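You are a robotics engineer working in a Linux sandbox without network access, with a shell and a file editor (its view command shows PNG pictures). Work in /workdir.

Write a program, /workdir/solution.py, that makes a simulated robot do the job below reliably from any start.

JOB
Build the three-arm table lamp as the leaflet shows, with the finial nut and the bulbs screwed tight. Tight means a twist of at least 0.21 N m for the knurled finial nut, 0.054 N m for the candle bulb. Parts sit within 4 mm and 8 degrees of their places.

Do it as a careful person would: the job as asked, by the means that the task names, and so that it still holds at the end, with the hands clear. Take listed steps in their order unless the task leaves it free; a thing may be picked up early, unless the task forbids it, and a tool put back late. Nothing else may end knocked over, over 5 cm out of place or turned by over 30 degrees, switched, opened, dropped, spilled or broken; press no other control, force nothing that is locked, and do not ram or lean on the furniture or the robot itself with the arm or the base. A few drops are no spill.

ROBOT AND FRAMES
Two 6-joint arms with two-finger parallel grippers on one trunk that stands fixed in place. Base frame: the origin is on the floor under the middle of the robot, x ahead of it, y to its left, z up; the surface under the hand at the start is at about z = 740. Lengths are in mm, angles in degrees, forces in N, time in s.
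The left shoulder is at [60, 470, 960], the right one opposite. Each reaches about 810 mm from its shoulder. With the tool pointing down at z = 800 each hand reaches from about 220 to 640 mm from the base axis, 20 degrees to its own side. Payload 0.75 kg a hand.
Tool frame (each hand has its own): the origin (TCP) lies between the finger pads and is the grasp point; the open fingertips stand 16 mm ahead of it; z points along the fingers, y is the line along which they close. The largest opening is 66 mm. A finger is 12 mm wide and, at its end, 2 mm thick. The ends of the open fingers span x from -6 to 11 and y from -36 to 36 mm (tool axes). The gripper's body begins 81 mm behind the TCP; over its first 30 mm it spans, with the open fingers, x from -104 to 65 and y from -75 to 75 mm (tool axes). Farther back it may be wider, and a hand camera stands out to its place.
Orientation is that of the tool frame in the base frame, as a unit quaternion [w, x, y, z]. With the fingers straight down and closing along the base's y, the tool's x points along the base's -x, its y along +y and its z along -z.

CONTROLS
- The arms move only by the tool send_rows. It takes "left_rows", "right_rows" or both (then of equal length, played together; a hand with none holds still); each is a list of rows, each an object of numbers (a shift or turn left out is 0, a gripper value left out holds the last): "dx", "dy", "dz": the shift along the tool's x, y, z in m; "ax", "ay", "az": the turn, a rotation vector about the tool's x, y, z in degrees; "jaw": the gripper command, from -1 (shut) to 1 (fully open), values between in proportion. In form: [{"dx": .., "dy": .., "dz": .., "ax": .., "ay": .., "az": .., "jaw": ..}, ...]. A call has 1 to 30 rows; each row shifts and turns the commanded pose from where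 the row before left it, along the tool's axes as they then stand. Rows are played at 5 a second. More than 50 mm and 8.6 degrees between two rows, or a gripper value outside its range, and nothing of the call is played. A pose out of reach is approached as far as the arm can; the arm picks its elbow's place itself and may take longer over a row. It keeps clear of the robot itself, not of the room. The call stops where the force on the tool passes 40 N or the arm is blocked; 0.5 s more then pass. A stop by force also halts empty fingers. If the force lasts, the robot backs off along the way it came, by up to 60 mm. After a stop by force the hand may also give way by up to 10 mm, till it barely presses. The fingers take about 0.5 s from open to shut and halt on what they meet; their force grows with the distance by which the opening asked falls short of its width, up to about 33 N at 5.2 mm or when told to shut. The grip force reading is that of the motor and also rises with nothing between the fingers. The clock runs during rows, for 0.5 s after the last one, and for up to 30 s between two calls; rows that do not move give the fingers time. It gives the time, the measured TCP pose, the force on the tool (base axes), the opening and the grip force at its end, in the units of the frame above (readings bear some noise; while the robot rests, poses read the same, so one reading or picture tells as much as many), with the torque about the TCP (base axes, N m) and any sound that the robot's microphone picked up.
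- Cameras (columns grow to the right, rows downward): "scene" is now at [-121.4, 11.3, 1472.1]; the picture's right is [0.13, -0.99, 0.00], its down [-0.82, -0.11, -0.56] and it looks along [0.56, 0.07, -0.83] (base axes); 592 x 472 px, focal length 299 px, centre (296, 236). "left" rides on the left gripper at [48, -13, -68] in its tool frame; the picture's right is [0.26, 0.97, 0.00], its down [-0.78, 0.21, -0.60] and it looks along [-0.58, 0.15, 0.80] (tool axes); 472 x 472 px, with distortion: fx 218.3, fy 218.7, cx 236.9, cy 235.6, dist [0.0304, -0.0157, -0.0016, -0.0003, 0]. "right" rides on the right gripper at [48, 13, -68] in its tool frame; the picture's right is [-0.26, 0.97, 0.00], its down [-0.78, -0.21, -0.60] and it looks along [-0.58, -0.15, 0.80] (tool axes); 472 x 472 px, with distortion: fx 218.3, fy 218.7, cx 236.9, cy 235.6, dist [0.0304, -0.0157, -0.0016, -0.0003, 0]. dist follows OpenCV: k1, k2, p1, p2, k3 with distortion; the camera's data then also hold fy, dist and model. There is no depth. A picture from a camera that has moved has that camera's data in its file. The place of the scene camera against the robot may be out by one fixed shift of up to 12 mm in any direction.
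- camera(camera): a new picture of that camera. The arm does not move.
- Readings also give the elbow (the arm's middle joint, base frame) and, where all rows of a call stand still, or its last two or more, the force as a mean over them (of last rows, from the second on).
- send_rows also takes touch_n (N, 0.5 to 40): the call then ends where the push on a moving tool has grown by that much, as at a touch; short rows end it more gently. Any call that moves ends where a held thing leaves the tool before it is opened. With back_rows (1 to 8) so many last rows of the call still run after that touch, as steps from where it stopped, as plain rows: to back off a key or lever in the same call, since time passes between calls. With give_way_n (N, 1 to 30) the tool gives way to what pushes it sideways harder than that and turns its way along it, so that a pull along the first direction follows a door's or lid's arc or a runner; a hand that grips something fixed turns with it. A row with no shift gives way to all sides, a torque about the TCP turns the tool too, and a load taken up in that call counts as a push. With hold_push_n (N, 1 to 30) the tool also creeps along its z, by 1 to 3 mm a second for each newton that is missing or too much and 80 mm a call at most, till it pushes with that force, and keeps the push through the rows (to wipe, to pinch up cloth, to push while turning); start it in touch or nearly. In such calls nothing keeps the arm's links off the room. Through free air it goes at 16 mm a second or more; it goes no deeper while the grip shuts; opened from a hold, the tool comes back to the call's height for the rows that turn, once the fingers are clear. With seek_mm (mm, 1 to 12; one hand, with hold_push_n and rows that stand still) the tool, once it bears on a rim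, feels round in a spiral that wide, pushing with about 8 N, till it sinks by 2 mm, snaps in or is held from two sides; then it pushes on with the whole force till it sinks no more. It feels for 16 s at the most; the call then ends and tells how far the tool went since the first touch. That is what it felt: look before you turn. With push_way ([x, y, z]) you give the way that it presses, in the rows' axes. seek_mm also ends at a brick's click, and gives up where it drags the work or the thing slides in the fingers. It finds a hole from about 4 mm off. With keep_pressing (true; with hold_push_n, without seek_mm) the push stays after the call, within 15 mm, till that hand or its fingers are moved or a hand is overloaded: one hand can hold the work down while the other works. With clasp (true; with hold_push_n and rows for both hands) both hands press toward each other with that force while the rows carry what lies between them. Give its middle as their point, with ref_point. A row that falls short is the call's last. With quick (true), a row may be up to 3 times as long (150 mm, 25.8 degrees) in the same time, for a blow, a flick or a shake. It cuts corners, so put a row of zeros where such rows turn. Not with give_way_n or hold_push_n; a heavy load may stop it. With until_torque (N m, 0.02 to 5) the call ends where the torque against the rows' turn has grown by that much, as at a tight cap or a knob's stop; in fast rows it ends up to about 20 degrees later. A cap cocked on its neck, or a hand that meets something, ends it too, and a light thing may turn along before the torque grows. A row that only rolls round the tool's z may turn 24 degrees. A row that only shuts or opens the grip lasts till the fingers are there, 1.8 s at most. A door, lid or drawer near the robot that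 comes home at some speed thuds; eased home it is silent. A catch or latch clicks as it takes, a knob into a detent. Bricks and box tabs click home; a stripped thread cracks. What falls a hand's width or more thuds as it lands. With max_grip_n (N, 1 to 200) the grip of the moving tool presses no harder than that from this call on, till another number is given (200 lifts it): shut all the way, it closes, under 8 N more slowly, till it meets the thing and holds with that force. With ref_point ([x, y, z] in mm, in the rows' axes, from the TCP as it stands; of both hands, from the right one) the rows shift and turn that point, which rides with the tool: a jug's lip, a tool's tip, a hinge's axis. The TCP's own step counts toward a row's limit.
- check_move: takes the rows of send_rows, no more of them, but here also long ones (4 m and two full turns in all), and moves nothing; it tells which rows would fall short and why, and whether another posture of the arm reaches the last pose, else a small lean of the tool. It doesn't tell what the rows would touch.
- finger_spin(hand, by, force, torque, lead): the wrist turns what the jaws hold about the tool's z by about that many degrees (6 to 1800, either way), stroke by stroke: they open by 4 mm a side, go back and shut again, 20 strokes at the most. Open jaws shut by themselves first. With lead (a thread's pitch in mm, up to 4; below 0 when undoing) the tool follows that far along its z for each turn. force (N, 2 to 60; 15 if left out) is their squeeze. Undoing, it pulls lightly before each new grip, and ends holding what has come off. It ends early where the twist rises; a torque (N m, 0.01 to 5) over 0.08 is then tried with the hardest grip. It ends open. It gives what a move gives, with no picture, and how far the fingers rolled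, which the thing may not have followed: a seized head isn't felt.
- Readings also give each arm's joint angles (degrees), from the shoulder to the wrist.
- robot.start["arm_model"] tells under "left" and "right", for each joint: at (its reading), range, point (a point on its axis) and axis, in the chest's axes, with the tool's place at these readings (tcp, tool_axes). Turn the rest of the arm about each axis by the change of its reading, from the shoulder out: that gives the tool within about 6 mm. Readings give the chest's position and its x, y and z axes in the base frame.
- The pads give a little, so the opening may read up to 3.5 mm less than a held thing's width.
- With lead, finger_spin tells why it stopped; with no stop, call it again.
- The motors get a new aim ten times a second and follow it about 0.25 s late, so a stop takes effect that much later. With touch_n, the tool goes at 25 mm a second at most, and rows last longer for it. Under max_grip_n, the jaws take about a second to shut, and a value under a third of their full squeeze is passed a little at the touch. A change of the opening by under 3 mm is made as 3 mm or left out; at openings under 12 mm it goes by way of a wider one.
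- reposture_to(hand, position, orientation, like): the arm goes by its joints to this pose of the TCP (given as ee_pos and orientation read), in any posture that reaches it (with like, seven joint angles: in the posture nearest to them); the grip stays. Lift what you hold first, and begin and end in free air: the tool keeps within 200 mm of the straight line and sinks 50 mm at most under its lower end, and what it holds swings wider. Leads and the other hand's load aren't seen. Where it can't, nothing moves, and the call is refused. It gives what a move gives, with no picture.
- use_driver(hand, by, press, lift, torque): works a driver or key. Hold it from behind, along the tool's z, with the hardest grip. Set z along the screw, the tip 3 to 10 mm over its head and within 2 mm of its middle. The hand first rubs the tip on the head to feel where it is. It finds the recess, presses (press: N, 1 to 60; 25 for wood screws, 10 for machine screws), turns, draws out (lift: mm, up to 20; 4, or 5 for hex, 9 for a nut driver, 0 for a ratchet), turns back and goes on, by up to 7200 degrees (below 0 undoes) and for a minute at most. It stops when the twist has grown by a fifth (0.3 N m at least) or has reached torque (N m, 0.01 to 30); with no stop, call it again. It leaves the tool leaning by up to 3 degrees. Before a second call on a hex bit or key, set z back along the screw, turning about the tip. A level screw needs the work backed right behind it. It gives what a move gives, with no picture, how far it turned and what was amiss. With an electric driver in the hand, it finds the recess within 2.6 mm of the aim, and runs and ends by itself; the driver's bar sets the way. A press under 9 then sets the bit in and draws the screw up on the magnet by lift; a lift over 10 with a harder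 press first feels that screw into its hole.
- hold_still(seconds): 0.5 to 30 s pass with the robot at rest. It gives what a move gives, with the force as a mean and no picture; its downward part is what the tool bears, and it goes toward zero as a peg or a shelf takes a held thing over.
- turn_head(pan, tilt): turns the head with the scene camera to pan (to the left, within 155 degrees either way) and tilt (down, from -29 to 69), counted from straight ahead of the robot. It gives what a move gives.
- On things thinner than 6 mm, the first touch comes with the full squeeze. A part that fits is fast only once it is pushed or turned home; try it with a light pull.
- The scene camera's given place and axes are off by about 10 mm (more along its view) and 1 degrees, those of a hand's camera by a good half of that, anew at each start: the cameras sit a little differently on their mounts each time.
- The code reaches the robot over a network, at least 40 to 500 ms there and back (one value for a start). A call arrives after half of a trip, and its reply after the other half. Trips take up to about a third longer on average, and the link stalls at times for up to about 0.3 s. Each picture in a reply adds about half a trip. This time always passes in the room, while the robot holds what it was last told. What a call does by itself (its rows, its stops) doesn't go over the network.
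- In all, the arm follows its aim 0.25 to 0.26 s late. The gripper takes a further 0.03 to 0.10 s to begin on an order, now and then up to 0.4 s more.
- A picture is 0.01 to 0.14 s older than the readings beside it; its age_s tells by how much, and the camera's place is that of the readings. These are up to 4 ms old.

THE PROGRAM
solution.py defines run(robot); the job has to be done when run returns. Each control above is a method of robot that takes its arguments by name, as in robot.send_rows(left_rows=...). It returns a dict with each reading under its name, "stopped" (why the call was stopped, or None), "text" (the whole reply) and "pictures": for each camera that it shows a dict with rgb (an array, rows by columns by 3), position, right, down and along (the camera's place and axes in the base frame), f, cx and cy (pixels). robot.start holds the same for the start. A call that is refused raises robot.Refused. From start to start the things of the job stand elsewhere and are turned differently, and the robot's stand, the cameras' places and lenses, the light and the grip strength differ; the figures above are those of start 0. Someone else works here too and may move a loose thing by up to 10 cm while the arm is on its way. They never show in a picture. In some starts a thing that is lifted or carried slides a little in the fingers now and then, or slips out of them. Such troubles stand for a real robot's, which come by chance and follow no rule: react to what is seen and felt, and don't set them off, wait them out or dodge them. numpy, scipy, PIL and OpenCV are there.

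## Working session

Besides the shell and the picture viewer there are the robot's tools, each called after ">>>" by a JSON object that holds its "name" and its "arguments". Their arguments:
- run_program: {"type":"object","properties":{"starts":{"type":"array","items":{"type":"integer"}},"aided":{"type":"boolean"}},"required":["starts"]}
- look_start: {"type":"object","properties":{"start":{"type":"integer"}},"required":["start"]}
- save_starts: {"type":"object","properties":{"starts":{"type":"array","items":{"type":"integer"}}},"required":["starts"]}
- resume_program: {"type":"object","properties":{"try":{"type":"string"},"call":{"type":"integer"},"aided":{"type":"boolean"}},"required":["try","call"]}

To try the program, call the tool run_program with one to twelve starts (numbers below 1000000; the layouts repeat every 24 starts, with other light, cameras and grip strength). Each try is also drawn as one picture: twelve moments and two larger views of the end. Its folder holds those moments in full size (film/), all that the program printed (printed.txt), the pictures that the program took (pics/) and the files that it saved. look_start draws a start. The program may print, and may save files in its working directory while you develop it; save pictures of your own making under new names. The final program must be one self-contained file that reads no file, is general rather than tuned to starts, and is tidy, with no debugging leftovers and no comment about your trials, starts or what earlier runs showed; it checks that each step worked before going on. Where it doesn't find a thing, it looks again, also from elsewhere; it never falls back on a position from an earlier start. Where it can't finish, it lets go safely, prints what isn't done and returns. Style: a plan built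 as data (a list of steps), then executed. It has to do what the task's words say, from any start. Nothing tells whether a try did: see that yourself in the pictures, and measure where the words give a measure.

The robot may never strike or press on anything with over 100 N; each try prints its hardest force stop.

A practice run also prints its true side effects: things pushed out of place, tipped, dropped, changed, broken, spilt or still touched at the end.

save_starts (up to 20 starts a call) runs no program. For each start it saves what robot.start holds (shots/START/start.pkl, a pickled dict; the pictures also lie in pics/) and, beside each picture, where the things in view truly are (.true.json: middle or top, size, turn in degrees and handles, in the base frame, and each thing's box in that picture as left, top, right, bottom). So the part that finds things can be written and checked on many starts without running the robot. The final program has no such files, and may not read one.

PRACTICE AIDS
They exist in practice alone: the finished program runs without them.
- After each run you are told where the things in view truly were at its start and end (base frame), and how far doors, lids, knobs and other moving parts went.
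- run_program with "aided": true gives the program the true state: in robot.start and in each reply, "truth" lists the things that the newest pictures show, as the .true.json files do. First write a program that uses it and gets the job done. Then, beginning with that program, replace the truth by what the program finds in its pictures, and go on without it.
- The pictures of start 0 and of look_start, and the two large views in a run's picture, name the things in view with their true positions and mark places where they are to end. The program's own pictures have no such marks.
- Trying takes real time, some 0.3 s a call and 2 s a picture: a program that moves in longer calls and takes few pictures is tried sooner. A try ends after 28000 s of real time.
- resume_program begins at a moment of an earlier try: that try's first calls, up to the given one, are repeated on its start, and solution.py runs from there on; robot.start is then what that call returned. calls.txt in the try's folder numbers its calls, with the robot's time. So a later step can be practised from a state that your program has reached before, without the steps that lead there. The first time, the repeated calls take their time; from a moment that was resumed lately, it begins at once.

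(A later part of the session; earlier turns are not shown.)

```bash
cd /workdir/dev/src; cat 00_head.py 10_geometry.py 20_arm.py 25_shapes.py
```

```text
"""Builds the three-arm table lamp.  Lengths are in mm, angles in degrees, poses are 4x4 matrices."""
import itertools
import math
from dataclasses import dataclass, field

import cv2
import numpy as np
from scipy import ndimage
from scipy.spatial import ConvexHull, cKDTree
from scipy.spatial.transform import Rotation

cv2.setNumThreads(1)
X, Y, Z = 0, 1, 2
UP = np.array([0.0, 0.0, 1.0])


class Trouble(Exception):
    """A step did not work as meant."""


# ------------------------------------------------------------------ geometry

def spin(axis, degrees):
    """The pose (or poses) turned about one of the axes."""
    angle = np.radians(degrees)
    T = np.tile(np.eye(4), np.shape(angle) + (1, 1))
    i, j = (axis + 1) % 3, (axis + 2) % 3
    T[..., i, i] = T[..., j, j] = np.cos(angle)
    T[..., j, i], T[..., i, j] = np.sin(angle), -np.sin(angle)
    return T


def shift(x, y=None, z=None):
    """The pose (or poses) shifted by a vector, or by three numbers."""
    vector = np.asarray(x, float) if y is None else np.stack(np.broadcast_arrays(x, y, z), -1)
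    T = np.tile(np.eye(4), vector.shape[:-1] + (1, 1))
    T[..., :3, 3] = vector
    return T


def from_step(step):
    """The pose for six numbers: a shift and a rotation vector."""
    step = np.asarray(step, float)
    T = shift(step[..., :3])
    T[..., :3, :3] = Rotation.from_rotvec(step[..., 3:], degrees=True).as_matrix()
    return T


def to_step(T):
    return np.concatenate([T[..., :3, 3], Rotation.from_matrix(T[..., :3, :3]).as_rotvec(degrees=True)], -1)


def inverse(T):
    return np.linalg.inv(T)


def carried(T, points):
    """Points of a frame, as seen from outside it."""
    return np.asarray(points, float) @ np.swapaxes(T[..., :3, :3], -1, -2) + (
        T[..., None, :3, 3] if np.ndim(points) > 1 else T[..., :3, 3])


def length(vector):
    return np.linalg.norm(vector, axis=-1)


def unit(vector):
    return np.asarray(vector, float) / np.maximum(length(vector), 1e-9)[..., None]


def angle_between(a, b):
    return np.degrees(np.arccos(np.clip(np.sum(unit(a) * unit(b), -1), -1, 1)))


def bearing(vector):
    return np.degrees(np.arctan2(vector[..., Y], vector[..., X]))


def wrapped(degrees, period=360.0):
    return (degrees + period / 2) % period - period / 2


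# ------------------------------------------------------------------ the arms

UPPER_ARM, FOREARM, HAND, CRANK = 305.94, 300.0, 199.7, 11.31
JOINT_RANGE = np.array([[-100, -70, 22, -150, 12, -168], [110, 66, 170, 150, 121, 168]], float)
FLANGE_TO_TOOL = shift(HAND, 0, 0) @ spin(Y, 90)

# A finger's cross sections in the tool frame: z, x from and to, y from and to beyond half the opening.
FINGER = np.array([[16.3, -1.5, 8.4, 0, 2.1], [0, -6.5, 12, 1, 7.5], [-20, -13.8, 16.2, 3.1, 17.4],
                   [-40, -21.6, 21, 5.4, 24.2], [-50, -26, 28.5, 6, 25.5], [-80, -28, 29, 6, 27]])


def finger_walls(upper, lower):
    """The planes round the finger between two cross sections, as normals and offsets."""
    slope = (upper - lower)[1:] / (upper[0] - lower[0])
    normals = np.array([[-1, 0, slope[0]], [1, 0, -slope[1]], [0, -1, slope[2]], [0, 1, -slope[3]], UP, -UP])
    offsets = np.r_[upper[1:] * [-1, 1, -1, 1] + normals[:4, Z] * upper[0], upper[0], -lower[0]]
    return normals, offsets


FINGER_WALLS = [finger_walls(*pair) for pair in zip(FINGER, FINGER[1:])]


class Arm:
    """One arm's kinematics.  The motors' readings are off; `errors` holds what the calibration found."""

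    # Spread of the errors: six joint offsets, the camera's shift and turn, the arm's shift and lean on its stand.
    SPREAD = np.array([2, 0.5, 0.5, 4, 4, 4, 6, 6, 6, 0.35, 0.35, 0.35, 2.5, 2.5, 2.5, 0.35, 0.35])

    def __init__(self, side):
        self.side = side
        mirror = 1 if side == "right" else -1
        self.shoulder = np.array([60.0, -470.0 * mirror, 960.0])
        self.signs = np.array([mirror, 1, 1, mirror, 1, mirror])
        self.given_mount = shift(47.6, 12.7 * mirror, -67.6) @ spin(Z, 15 * mirror) @ spin(Y, -36.8) @ spin(Z, 90)
        self.errors, self.balance = np.zeros(len(self.SPREAD)), np.ones(3, np.float32)
        self.level = np.eye(4)

    def links(self, joints):
        """Frames of the shoulder, elbow, wrist and tool at these joint angles."""
        a = np.moveaxis(np.asarray(joints, float) * self.signs, -1, 0)
        shoulder = shift(self.shoulder) @ spin(Z, a[0]) @ spin(Y, a[1] + CRANK)
        elbow = shoulder @ shift(0, 0, UPPER_ARM) @ spin(Y, a[2] - CRANK - 90)
        wrist = elbow @ shift(FOREARM, 0, 0) @ spin(X, a[3])
        return shoulder, elbow, wrist, wrist @ spin(Y, a[4]) @ spin(X, a[5]) @ FLANGE_TO_TOOL

    def forward(self, joints):
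        return self.links(joints)[3]

    def backward(self, T):
        """Joint angles for tool poses, wrist bent downward; NaN where they are out of reach."""
        wrist = T[..., :3, 3] - HAND * T[..., :3, Z] - self.shoulder
        span = length(wrist)
        with np.errstate(invalid="ignore"):
            rise = np.degrees(np.arccos((UPPER_ARM ** 2 + span ** 2 - FOREARM ** 2) / (2 * UPPER_ARM * span)))
            bend = np.degrees(np.arccos((UPPER_ARM ** 2 + FOREARM ** 2 - span ** 2) / (2 * UPPER_ARM * FOREARM)))
        q1, q2, q3 = bearing(wrist), angle_between(wrist, UP) - rise - CRANK, 180 - bend + CRANK
        M = spin(Y, 90 - q2 - q3) @ spin(Z, -q1) @ T @ spin(Y, -90)
        q4, q6 = np.arctan2(M[..., 1, 0], -M[..., 2, 0]), np.arctan2(M[..., 0, 1], M[..., 0, 2])
        q5 = np.arccos(np.clip(M[..., 0, 0], -1, 1))
        return np.stack([q1, q2, q3, *np.degrees([q4, q5, q6])], -1) * self.signs

    def stand(self, errors):
        """Takes poses from where the arm believes them to where they are."""
        lean = spin(X, errors[..., 15]) @ spin(Y, errors[..., 16])
        return self.level @ shift(self.shoulder + errors[..., 12:15]) @ lean @ shift(-self.shoulder)

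    def tool(self, joints):
        """Where the tool truly is at these readings."""
        return self.stand(self.errors) @ self.forward(joints + self.errors[:6])

    def joints_for(self, T):
        """The readings at which the tool truly has these poses; NaN beyond the joints' range."""
        joints = self.backward(inverse(self.stand(self.errors)) @ T) - self.errors[:6]
        fits = ((joints >= JOINT_RANGE[0]) & (joints <= JOINT_RANGE[1])).all(-1)
        return np.where(fits[..., None], joints, np.nan)

    def mount(self, errors):
        """The camera's pose in the tool frame."""
        askew = spin(X, errors[..., 9]) @ spin(Y, errors[..., 10]) @ spin(Z, errors[..., 11])
        return shift(errors[..., 6:9]) @ self.given_mount @ askew

    def camera(self, joints, errors):
        return self.stand(errors) @ self.forward(joints + errors[..., :6]) @ self.mount(errors)


# ------------------------------------------------------------------ shapes of the parts

NOTHING, BRASS, BLUE, PINK, WHITE, BLACK, STEEL, WOOD, FELT = range(9)
MAT_TOP, TABLE_TOP = 749.0, 740.0


class Lathe:
    """A turned body about z.  Its outline is a list of (radius, height), from the bottom round the outside."""

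    def __init__(self, stuff, outline, at=(0, 0, 0)):
        self.stuff, self.outline, self.at = stuff, np.array(outline, float), np.array(at, float)
        self.low = self.outline[:, 1].min() - 1
        corners = np.round((self.outline - [0, self.low]) * 4 * 16 - 8).astype(np.int32)
        self.section = np.zeros(tuple(corners.max(0)[::-1] // 16 + 4), np.uint8)
        cv2.fillPoly(self.section, [corners], 1, shift=4)
        self.runs = np.roll(self.outline, -1, 0) - self.outline
        self.sharp = angle_between(self.runs, np.roll(self.runs, 1, 0)) > 40

    def holds(self, points):
        points = points - self.at
        row = np.clip((points[..., Z] - self.low) * 4, 0, self.section.shape[0] - 1).astype(int)
        column = np.minimum(np.hypot(points[..., X], points[..., Y]) * 4, self.section.shape[1] - 1).astype(int)
        return self.section[row, column] > 0

    def along_outline(self, spacing):
        """Radius, height and the outline's direction at evenly spaced places."""
        reach = np.r_[0, np.cumsum(length(self.runs))]
        at = np.arange(spacing / 2, reach[-1], spacing)
        run = np.searchsorted(reach, at) - 1
        way = unit(self.runs)[run]
        return *(self.outline[run] + way * (at - reach[run])[:, None]).T, way

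    def ring(self, radius, height, angle):
        return np.stack(np.broadcast_arrays(radius * np.cos(angle), radius * np.sin(angle), height), -1) + self.at

    def edges(self, eye, spacing):
        """Points on the lines that may show from this eye, and the lines' directions."""
        eye = eye - self.at
        radius, height, way = self.along_outline(spacing)
        with np.errstate(all="ignore"):
            grazing = (radius + way[:, 0] * (eye[Z] - height) / way[:, 1]) / np.hypot(eye[X], eye[Y])
        rim = (np.abs(grazing) < 1) & (radius > 0.5)
        lines = []
        for side in (-1, 1):
            angle = math.atan2(eye[Y], eye[X]) + side * np.arccos(grazing[rim])
            lines.append((self.ring(radius[rim], height[rim], angle), self.ring(*way[rim].T, angle) - self.at))
        for k in np.flatnonzero(self.outline[:, 0] > 0):
            radius, height = self.outline[k]
            angle = np.linspace(0, 2 * np.pi, max(10, int(2 * np.pi * radius / spacing)), endpoint=False)
            if not self.sharp[k]:
                outward = eye[X] * np.cos(angle) + eye[Y] * np.sin(angle) - radius
                before, after = (outward * run[1] - (eye[Z] - height) * run[0] for run in self.runs[[k - 1, k]])
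                angle = angle[before * after < 0]
            lines.append((self.ring(radius, height, angle), self.ring(1, 0, angle + np.pi / 2) - self.at))
        return lines

    def skin(self, spacing):
        radius, height, _ = self.along_outline(spacing)
        return np.vstack([self.ring(r, h, np.linspace(0, 2 * np.pi, int(2 * np.pi * r / spacing) + 1, endpoint=False))
                          for r, h in [*zip(radius, height), *self.outline[self.sharp]]])


class Block:
    """A box between two corners; of NOTHING, it is a hole in what was listed before it."""

    def __init__(self, stuff, low, high, turn=0.0):
        self.stuff, self.box, self.turn = stuff, np.array([low, high], float), spin(Z, turn)[:3, :3]

    def holds(self, points):
        points = points @ self.turn
        return ((points >= self.box[0]) & (points <= self.box[1])).all(-1)

    def edges(self, eye, spacing):
        lines = []
        for axis, one, other in itertools.product(range(3), (0, 1), (0, 1)):
            count = max(3, int((self.box[1, axis] - self.box[0, axis]) / spacing))
            points = np.linspace(*self.box, 2 * count + 1)[1::2]
            points[:, axis - 1], points[:, axis - 2] = self.box[one, axis - 1], self.box[other, axis - 2]
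            lines.append((points @ self.turn.T, np.tile(self.turn[:, axis], (count, 1))))
        return lines

    def skin(self, spacing):
        spans = [np.linspace(low, high, int((high - low) / spacing) + 2) for low, high in self.box.T]
        points = np.stack(np.meshgrid(*spans), -1).reshape(-1, 3)
        return points[((points == self.box[0]) | (points == self.box[1])).any(1)] @ self.turn.T


class Tube:
    """A round bar that is bent in the plane of x and z, along a list of (x, z)."""

    def __init__(self, stuff, radius, bends):
        self.stuff, self.radius, self.bends = stuff, radius, np.insert(np.array(bends, float), Y, 0, 1)
        self.core = self.middle(2.0)[0]

    def middle(self, spacing):
        runs = np.diff(self.bends, axis=0)
        reach = np.r_[0, np.cumsum(length(runs))]
        at = np.arange(spacing / 2, reach[-1], spacing)
        run = np.searchsorted(reach, at) - 1
        return self.bends[run] + unit(runs)[run] * (at - reach[run])[:, None], unit(runs)[run]

    def holds(self, points):
        held = np.abs(points[..., Y]) < self.radius
        near = points[held]
        squares = np.sum(near ** 2, 1)[:, None] - 2 * near @ self.core.T + np.sum(self.core ** 2, 1)
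        held[held] = (squares < self.radius ** 2).any(1)
        return held

    def edges(self, eye, spacing):
        points, way = self.middle(spacing)
        across = unit(np.cross(way, eye - points)) * self.radius
        return [(points + across, way), (points - across, way)]

    def skin(self, spacing):
        points, way = self.middle(spacing)
        ways = [np.cross(way, [0, 1, 0]), np.array([0, 1.0, 0])]
        return np.vstack([points + self.radius * (ways[0] * math.cos(a) + ways[1] * math.sin(a))
                          for a in np.arange(8) * np.pi / 4])


class Shape:
    """A part's shape, made of bodies."""

    def __init__(self, *bodies):
        self.bodies = bodies
        self.skin = np.vstack([body.skin(2.5) for body in bodies if body.stuff])
        self.box = np.array([self.skin.min(0) - 0.05, self.skin.max(0) + 0.05])
        self.middle, self.reach = self.box.mean(0), length(self.box[1] - self.box[0]) / 2

    def stuff_at(self, points):
        stuff = np.zeros(points.shape[:-1], np.uint8)
        for body in self.bodies:
            stuff[body.holds(points)] = body.stuff
        return stuff

    def meets(self, eye, targets):
        """What the lines from the eye through the targets meet first, and at what distance."""
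        ways = unit(targets - eye)
        with np.errstate(all="ignore"):
            walls = (self.box[:, None] - eye) / ways
        first, last = np.maximum(walls.min(0).max(1), 0), walls.max(0).min(1)
        stuff, distance = np.zeros(len(ways), np.uint8), np.full(len(ways), np.inf)
        crossing = np.flatnonzero(first < last)
        if len(crossing):
            steps = np.linspace(first[crossing], last[crossing], min(90, int((last - first).max() / 0.9) + 2), axis=1)
            met = self.stuff_at(eye + ways[crossing, None] * steps[..., None])
            hit = (np.arange(len(crossing)), (met > 0).argmax(1))
            stuff[crossing], distance[crossing] = met[hit], np.where(met[hit] > 0, steps[hit], np.inf)
        return stuff, distance

    def edges(self, eye, spacing):
        """The lines that show from this eye: points, the way across each line, and the stuff on either side."""
        points, ways = map(np.vstack, zip(*[line for body in self.bodies for line in body.edges(eye, spacing)]))
        sight = unit(points - eye)
        across = np.cross(sight, ways)
        plain = length(across) > 0.2
        points, across = points[plain], unit(across[plain])
        stuff, distance = self.meets(eye, np.vstack([points - 0.7 * across, points + 0.7 * across]))
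        stuff, behind = stuff.reshape(2, -1).T, distance.reshape(2, -1).T - length(points - eye)[:, None]
        shown = (behind.max(1) > -1.5) & (behind.min(1) < 4) & ((behind.min(1) > -4) | (behind.max(1) > 4))
        return points[shown], across[shown], stuff[shown]


def bored(bore, *outline):
    """An outline closed through a bore of this radius."""
    return [(bore, outline[0][1]), *outline, (bore, outline[-1][1])]


SHAPES = {
    "foot": Shape(Lathe(WHITE, bored(0, (66, 0), (66, 18))),
                  Lathe(BRASS, bored(0, (32, 18), (32, 19), (21, 30), (17.4, 30), (17.4, 36))),
                  Lathe(STEEL, bored(0, (3.7, 36), (3.7, 160)))),
    "stem": Shape(Lathe(BRASS, bored(4, (14.3, 0), (14.3, 4.7), (12, 6), (19, 11), (20.6, 18), (18.5, 25.9), (11.3, 30.7),
                                     (13.2, 33.4), (13.2, 36)))),
    "bead": Shape(Lathe(BLUE, bored(4, (12, 0), (16.6, 4.4), (19.2, 10), (20.2, 15), (19.6, 21), (17, 25.6), (12.5, 30)))),
    "hub": Shape(Lathe(BRASS, bored(4, (27.4, 0), (27.4, 26))),
                 *[Block(NOTHING, (13.9, -4.1, 4), (22.1, 4.1, 26), turn) for turn in (0, 120, 240)]),
    "cover": Shape(Lathe(BRASS, bored(4, (23.5, 0), (23.5, 7.8), (18.2, 10), (10, 13), (6, 14.2)))),
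    "nut": Shape(Lathe(BRASS, bored(0, (14, 0), (14, 10), (6.3, 15), (8.7, 19.5), (6, 26), (0.8, 34)))),
    "pan": Shape(Lathe(BRASS, [(11, 0), (29.2, 0), (29.2, 11.6), (25.8, 11.6), (25.8, 3.4), (11, 3.4)])),
    "sleeve": Shape(Lathe(WHITE, bored(11, (14.5, 0), (14.5, 28)))),
    "shade": Shape(Lathe(PINK, [(19, 0), (21.5, 0), (25.5, 12), (27.3, 28), (27, 52), (28.8, 67.5), (26.3, 67.5), (24.5, 52),
                                (24.8, 28), (23, 12)])),
    "bulb": Shape(Lathe(STEEL, bored(0, (3, 0), (5.6, 3), (5.6, 14))),
                  Lathe(WHITE, bored(0, (9, 14), (14.5, 23), (17, 35), (16, 47), (11.5, 60), (5, 71), (1.5, 74)))),
    "arm": Shape(Block(BRASS, (-3.85, -3.85, -19.3), (3.85, 3.85, 0)), Block(BRASS, (-2.5, -2.5, -20.8), (2.5, 2.5, -19.3)),
                 Block(BRASS, (-5, -5.5, 0), (11.4, 5.5, 7)),
                 Tube(BRASS, 3.5, [(11.4, 3.4), (21.2, 3.4), (29.8, -4.3), (35.7, -17), (45, -27), (61.4, -29), (75, -22.6),
                                   (81.2, -10), (82, -2.8)]),
                 Lathe(BRASS, bored(0, (4, -2.8), (15.7, 7.1), (15.7, 10)), (82, 0, 0)),
                 Lathe(BLACK, [(0, 10), (10, 10), (10, 44), (7.2, 44), (7.2, 31), (0, 31)], (82, 0, 0))),
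}
```

```bash
cd /workdir/dev/src; cat 30_view.py 35_calibrate.py 40_fit.py
```

```text
# ------------------------------------------------------------------ pictures

class View:
    """A picture from a hand's camera, with the arm's readings at that moment."""

    def __init__(self, arm, picture, joints, opening):
        self.arm, self.joints, self.opening = arm, joints, opening
        self.rgb = np.ascontiguousarray(picture["rgb"], np.uint8)
        self.focal = np.array([picture["f"], picture.get("fy", picture["f"])], float)
        self.centre = np.array([picture["cx"], picture["cy"]], float) - 0.5
        self.distortion = np.array(picture.get("dist", np.zeros(5)), float)
        self.size = np.array(self.rgb.shape[1::-1])
        self.floats = self.kinds = None
        self.place()

    @property
    def colour(self):
        if self.floats is None:
            self.floats = self.rgb * self.arm.balance
        return self.floats

    @property
    def stuff(self):
        if self.kinds is None:
            self.kinds = stuff_map(cv2.GaussianBlur(self.colour, (0, 0), 0.6))
        return self.kinds

    def place(self):
        self.tool = self.arm.tool(self.joints)
        self.camera = self.arm.camera(self.joints, self.arm.errors)
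        self.eye, self.fingers = self.camera[:3, 3], None

    def pixels(self, points):
        """Where points of the room lie in the picture; far outside if they are behind the camera."""
        local = (points - self.eye) @ self.camera[:3, :3]
        x, y = np.moveaxis(local[..., :2] / np.maximum(local[..., 2:], 1e-3), -1, 0)
        k1, k2, p1, p2, _ = self.distortion
        r2 = np.minimum(x * x + y * y, 2.5)
        scale = 1 + k1 * r2 + k2 * r2 * r2
        bent = np.stack([x * scale + 2 * p1 * x * y + p2 * (r2 + 2 * x * x),
                         y * scale + 2 * p2 * x * y + p1 * (r2 + 2 * y * y)], -1)
        return np.where((local[..., 2:] > 5) & (r2[..., None] < 2.5), bent * self.focal + self.centre, -1e3)

    def slopes(self, pixels):
        """The lines of sight through pixels, as x and y per unit of depth in the camera's frame."""
        matrix = np.array([[self.focal[0], 0, self.centre[0]], [0, self.focal[1], self.centre[1]], [0, 0, 1]])
        return cv2.undistortPoints(np.asarray(pixels, float).reshape(-1, 1, 2), matrix, self.distortion)[:, 0]

    def rays(self, pixels):
        slopes = self.slopes(pixels)
        return unit(np.c_[slopes, np.ones(len(slopes))] @ self.camera[:3, :3].T)

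    def hand_distance(self):
        """For every fourth pixel, how far away the hand's own fingers are; infinite where they don't show."""
        if self.fingers is None:
            grid = np.stack(np.meshgrid(*[np.arange(0, size + 3, 4) for size in self.size]), -1)
            rays = self.rays(grid) @ self.tool[:3, :3]
            eye, nearest = carried(inverse(self.tool), self.eye), np.full(len(rays), np.inf)
            for side, (normals, offsets) in itertools.product((1, -1), FINGER_WALLS):
                mirror = np.array([1, side, 1])
                room = offsets + 0.9 - normals @ (eye * mirror - [0, self.opening / 2, 0])
                speed = (rays * mirror) @ normals.T + 1e-12
                first, last = np.where(speed < 0, room / speed, 0).max(1), np.where(speed > 0, room / speed, 1e3).min(1)
                nearest = np.where(first < last, np.minimum(nearest, first), nearest)
            self.fingers = cv2.erode(nearest.reshape(grid.shape[:2]).astype(np.float32), np.ones((2, 2)), anchor=(0, 0))
        return self.fingers

    def shows(self, pixels, distance=np.inf):
        """Whether something at these pixels, so far away, is in the picture and not behind a finger."""
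        inside = ((pixels > 2) & (pixels < self.size - 3)).all(-1)
        cell = np.where(inside[..., None], pixels // 4, 0).astype(int)
        return inside & (self.hand_distance()[cell[..., 1], cell[..., 0]] >= distance)

    def sample(self, image, pixels):
        flat = pixels.reshape(len(pixels), -1, 2).astype(np.float32)
        return cv2.remap(image, flat, None, cv2.INTER_LINEAR).reshape(pixels.shape[:-1] + image.shape[2:])


# ------------------------------------------------------------------ calibration

def find_tracks(views):
    """Spots that show in several pictures: rows of (picture, spot, slope x, slope y)."""
    sift, spots = cv2.SIFT_create(700, contrastThreshold=0.01), []
    for view in views:
        own = [other.rgb.max(2) for other in views if other.arm is view.arm]
        fingers = cv2.dilate((np.median(own, 0) < 55).astype(np.uint8), np.ones((11, 11), np.uint8))
        keys, marks = sift.detectAndCompute(cv2.cvtColor(view.rgb, cv2.COLOR_RGB2GRAY), 1 - fingers)
        spots.append((view.slopes(np.array([key.pt for key in keys]) - 0.25), unit(np.sqrt(marks)).astype(np.float32)))
    parent = {}

    def root(item):
        while parent.setdefault(item, item) != item:
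            item = parent[item]
        return item

    for i, j in itertools.combinations(range(len(views)), 2):
        likeness = spots[i][1] @ spots[j][1].T
        best, second = np.argsort(-likeness, 1)[:, :2].T
        own = np.arange(len(best))
        clear = (1 - likeness[own, best] < 0.6 * (1 - likeness[own, second])) & (likeness.argmax(0)[best] == own)
        own, best = own[clear], best[clear]
        if len(own) < 12:
            continue
        _, agree = cv2.findEssentialMat(spots[i][0][own], spots[j][0][best], np.eye(3), cv2.RANSAC, 0.99,
                                        0.8 / views[i].focal[0], 40)
        if agree is not None and agree.sum() >= max(11, len(own) / 3):
            for a, b in np.c_[own, best][agree[:, 0] > 0]:
                parent[root((i, a))] = root((j, b))
    groups = {}
    for item in list(parent):
        groups.setdefault(root(item), []).append(item)
    tracks = [group for group in groups.values() if 3 <= len(group) == len({i for i, _ in group})]
    return np.array([(i, number, *spots[i][0][k]) for number, track in enumerate(tracks) for i, k in track])


def summed(index, values, count):
    total = np.zeros((count,) + values.shape[1:])
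    np.add.at(total, index, values)
    return total


def calibrate(arms, views, tracks=None, WOBBLE=np.array([0.1] * 3 + [0.02] * 3)):
    """Finds the arms' errors from a set of overlapping pictures.  Returns the spots' places in the room."""
    tracks = find_tracks(views) if tracks is None else tracks
    shot, spot, seen = tracks[:, 0].astype(int), tracks[:, 1].astype(int), tracks[:, 2:]
    count, size, spots = len(views), len(Arm.SPREAD), spot.max() + 1
    spread = np.r_[np.tile(Arm.SPREAD, len(arms)), np.tile(WOBBLE, count)]
    unknown = np.zeros(len(spread))
    points = None
    for round_ in range(22):
        cameras, chain = np.zeros((count, 4, 4)), np.zeros((count, 6, len(unknown)))
        for i, view in enumerate(views):
            own, wobble = arms.index(view.arm) * size, len(arms) * size + 6 * i
            tried = unknown[own:own + size] + 0.01 * np.vstack([np.zeros(size), np.eye(size)])
            poses = view.arm.camera(view.joints, tried)
            chain[i, :, own:own + size] = to_step(inverse(poses[0]) @ poses[1:]).T / 0.01
            chain[i, :, wobble:wobble + 6] = np.eye(6)
            cameras[i] = poses[0] @ from_step(unknown[wobble:wobble + 6])
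        turns, eyes = cameras[shot, :3, :3], cameras[shot, :3, 3]
        if points is None or round_ in (4, 8):
            rays = unit(np.einsum("nij,nj->ni", turns, np.c_[seen, np.ones(len(seen))]))
            across = np.eye(3) - rays[:, :, None] * rays[:, None]
            normal = summed(spot, across, spots) + 1e-6 * np.eye(3)
            points = np.linalg.solve(normal, summed(spot, across @ eyes[..., None], spots))[..., 0]
            usable = (np.linalg.eigvalsh(normal)[:, 0] > 0.01)[spot]
        local = np.einsum("nji,nj->ni", turns, points[spot] - eyes)
        depth = np.maximum(local[:, 2:], 30)
        miss = (local[:, :2] / depth - seen) * views[0].focal[0]
        tolerance = max(0.35, 10 * 0.7 ** round_)
        weight = usable * (local[:, 2] > 30) / (1 + (length(miss) / tolerance) ** 2) / tolerance ** 2
        by_local = np.concatenate([np.tile(np.eye(2), (len(miss), 1, 1)), -(local[:, :2] / depth)[..., None]], 2)
        by_local *= (views[0].focal[0] / depth)[..., None]
        by_pose = np.concatenate([-by_local, np.radians(np.cross(by_local, local[:, None]))], 2)
        by_point = by_local @ turns.transpose(0, 2, 1)
        pose_t, point_t = (part.transpose(0, 2, 1) * weight[:, None, None] for part in (by_pose, by_point))
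        loose = np.linalg.inv(summed(spot, point_t @ by_point, spots) + 1e-6 * np.eye(3))
        pull = summed(spot, point_t @ miss[..., None], spots)
        link = np.zeros((spots, count, 6, 3))
        link[spot, shot] = pose_t @ by_point
        link = link.reshape(spots, -1, 3)
        eased = link @ loose
        stiffness = -np.tensordot(eased, link, ([0, 2], [0, 2]))
        for i, block in enumerate(summed(shot, pose_t @ by_pose, count)):
            stiffness[6 * i:6 * i + 6, 6 * i:6 * i + 6] += block
        slope = summed(shot, pose_t @ miss[..., None], count).ravel() - (eased @ pull).sum(0)[:, 0]
        chain = chain.reshape(6 * count, -1)
        information = chain.T @ stiffness @ chain + np.diag(spread ** -2.0)
        change = -np.linalg.solve(information, chain.T @ slope + unknown / spread ** 2)
        unknown += change
        points -= (loose @ (pull + ((chain @ change) @ link)[..., None]))[..., 0]
    for k, arm in enumerate(arms):
        arm.errors = unknown[k * size:(k + 1) * size]
    for view in views:
        view.place()
    good = usable & (length(miss) < 1)
    calibrate.debug = dict(wobble=unknown[len(arms) * size:].reshape(-1, 6), good=np.bincount(shot[good], minlength=count), med=np.median(length(miss)[usable]), sd=np.sqrt(np.diag(np.linalg.inv(information)))[:2*size], cameras=cameras)
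    return points[np.bincount(spot[good], minlength=spots) >= 3]


def balance_colours(arm, views):
    """Takes out the camera's colour cast, by the green of the mat."""
    pixels = np.vstack([view.rgb[::4, ::4] for view in views if view.arm is arm])
    hue, saturation, value = np.moveaxis(cv2.cvtColor(pixels, cv2.COLOR_RGB2HSV), -1, 0)
    green = np.median(pixels[(hue > 40) & (hue < 80) & (saturation > 35) & (value > 60)], 0)
    arm.balance = (np.array([0.83, 1, 0.82]) * 120 / green).astype(np.float32)


# ------------------------------------------------------------------ measuring a part in pictures

def ramp(value, zero, one):
    return np.clip((value - zero) / (one - zero), 0, 1)


def stuff_map(rgb):
    """For each pixel, how well its colour fits each kind of stuff."""
    hue, saturation, value = np.moveaxis(cv2.cvtColor(rgb / np.float32(255), cv2.COLOR_RGB2HSV), -1, 0)
    red = (hue + 180) % 360 - 180
    mat = ramp(hue, 75, 95) * ramp(hue, 185, 170) * ramp(saturation, 0.07, 0.13)
    yellow = ramp(hue, 28, 36) * ramp(hue, 80, 66)
    fits = np.zeros((9,) + hue.shape, np.float32)
    fits[FELT] = mat
    fits[BRASS] = yellow * np.maximum(ramp(saturation + (hue - 42) * 0.022, 0.56, 0.7), ramp(value, 0.85, 0.95))
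    fits[BLUE] = ramp(hue, 186, 194) * ramp(hue, 240, 225) * ramp(saturation, 0.15, 0.3)
    fits[PINK] = ramp(red, -50, -35) * ramp(red, 20, 10) * ramp(saturation, 0.08, 0.16) * ramp(value, 0.1, 0.18)
    fits[WHITE] = ramp(saturation, 0.42, 0.3) * (1 - mat) * (1 - fits[PINK]) * (1 - fits[BLUE]) * ramp(value, 0.15, 0.28)
    fits[BLACK] = ramp(value, 0.33, 0.2) * ramp(saturation * value, 0.07, 0.04)
    fits[STEEL] = ramp(saturation, 0.45, 0.3) * (1 - 0.7 * mat)
    fits[WOOD] = ramp(hue, 20, 26) * ramp(hue, 48, 42) * ramp(saturation, 0.25, 0.35) * ramp(saturation, 0.85, 0.72)
    return np.moveaxis(fits * 255, 0, -1).astype(np.uint8)


@dataclass
class Sighting:
    """The lines of a shape that should show in one view."""
    view: View
    points: np.ndarray      # in the shape's frame
    pixels: np.ndarray
    normals: np.ndarray     # across the lines, in the picture
    stuff: np.ndarray       # before and beyond each line


def sight(shape, pose, view, others=(), count=60):
    eye = carried(inverse(pose), view.eye)
    spacing = max(2.5 * length(eye - shape.middle) / view.focal[0], min(4.0, 8 * shape.reach / count))
    points, across, stuff = shape.edges(eye, spacing)
    placed, across = carried(pose, points), across @ pose[:3, :3].T
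    pixels, distance = view.pixels(placed), length(placed - view.eye)
    along = unit(view.pixels(placed + 0.5 * np.cross(across, unit(placed - view.eye))) - pixels)
    normals = along[:, ::-1] * [1, -1]
    normals *= np.sign(np.sum(normals * (view.pixels(placed + 0.5 * across) - pixels), 1))[:, None]
    shown = view.shows(pixels, distance)
    for other in others:
        if shown.any() and other.may_hide(view.eye, carried(pose, shape.middle), shape.reach):
            back = inverse(other.pose)
            shown[shown] = other.shape.meets(carried(back, view.eye), carried(back, placed[shown]))[1] > distance[shown] - 1
    return Sighting(view, points[shown], pixels[shown], normals[shown], stuff[shown])


def find_edges(seen, reach):
    """Searches across each line: the offsets of the edges met, in pixels, and how well each fits the line."""
    offsets = np.arange(-reach - 2.0, reach + 2.1, 0.5)
    lines = seen.pixels[:, None] + offsets[:, None] * seen.normals[:, None]
    along = seen.normals[:, None, ::-1] * [1, -1]
    strips = [seen.view.sample(seen.view.colour, lines + side * along) for side in (-1, 0, 1)]
    middle = sum(strips) / 3
    rise = length(middle[:, 5:-3] - middle[:, 3:-5])
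    sideways = length(strips[2] - strips[0])[:, 4:-4] / 2
    before, at, after = rise[:, :-2], rise[:, 1:-1], rise[:, 2:]
    peak = (at > before) & (at >= after)
    places = offsets[5:-5] + 0.25 * np.where(peak, (after - before) / np.maximum(2 * at - before - after, 1e-6), 0)
    worth = peak * ramp(at, 2, 9) * ramp(sideways[:, 1:-1] / (at + 1e-6), 0.9, 0.45) * (0.75 + 0.25 * ramp(at, 9, 40))
    fits = seen.view.sample(seen.view.stuff, lines) / 255
    row = np.arange(len(lines))
    for side, (own, far) in enumerate([(slice(2, -8), slice(8, -2)), (slice(8, -2), slice(2, -8))]):
        stuff, outline = seen.stuff[:, side], (seen.stuff[:, 1 - side] == NOTHING)[:, None]
        match = fits[row, :, stuff]
        worth *= np.where(stuff[:, None] == NOTHING, 1, np.where(
            outline, (0.3 + 0.7 * match[:, own]) * (1 - 0.5 * match[:, far]), 0.7 + 0.3 * match[:, own]))
    return places, worth


@dataclass
class Fit:
    pose: np.ndarray
    support: float      # the share of the shape's lines that were met by fitting edges
    doubt: np.ndarray   # what is left of the spread


def fit(shape, pose, views, spread, axes=None, others=(), reaches=(5, 2.5, 1.2), carriers=None):
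    """Moves a shape till its lines lie on edges in the pictures.

    The pose may be off by `spread` along and about `axes`.  With `carriers`, one pose for each view,
    the pose counts from those, as for a thing that is held.
    """
    axes = shift(carried(pose, shape.middle)) if axes is None else axes
    carriers = [np.eye(4)] * len(views) if carriers is None else carriers
    rest, spread, step = inverse(axes) @ pose, np.maximum(spread, 1e-3), np.zeros(6)
    support, information = 0.0, np.diag(spread ** -2.0)
    for reach in reaches:
        nudged = axes @ from_step(step + 0.05 * np.vstack([np.zeros(6), np.eye(6)])) @ rest
        found = []
        for view, carrier in zip(views, carriers):
            seen = sight(shape, carrier @ nudged[0], view, others)
            if len(seen.points) > 3:
                moved = view.pixels(carried(carrier @ nudged[1:], seen.points)) - seen.pixels
                found.append((np.sum(moved * seen.normals, -1).T / 0.05, *find_edges(seen, reach + 1.5)))
        if not found:
            return Fit(pose, 0.0, spread)
        slopes, places, worth = map(np.vstack, zip(*found))
        change = np.zeros(6)
        for width in np.geomspace(reach, max(0.45, reach / 3.5), 6):
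            miss = places - (slopes @ change)[:, None]
            pull = worth * np.exp(-0.5 * (miss / width) ** 2)
            pull /= pull.sum(1, keepdims=True) + 0.25
            weight = pull.sum(1) / (2 * width) ** 2
            information = slopes.T @ (slopes * weight[:, None]) + np.diag(spread ** -2.0)
            change += np.linalg.solve(information, slopes.T @ (pull * miss).sum(1) / (2 * width) ** 2
                                      - (step + change) / spread ** 2)
        step += change
        support = np.mean((worth * np.exp(-0.5 * ((places - (slopes @ change)[:, None]) / 0.8) ** 2)).max(1))
    return Fit(axes @ from_step(step) @ rest, support, np.sqrt(np.diag(np.linalg.inv(information))))
```

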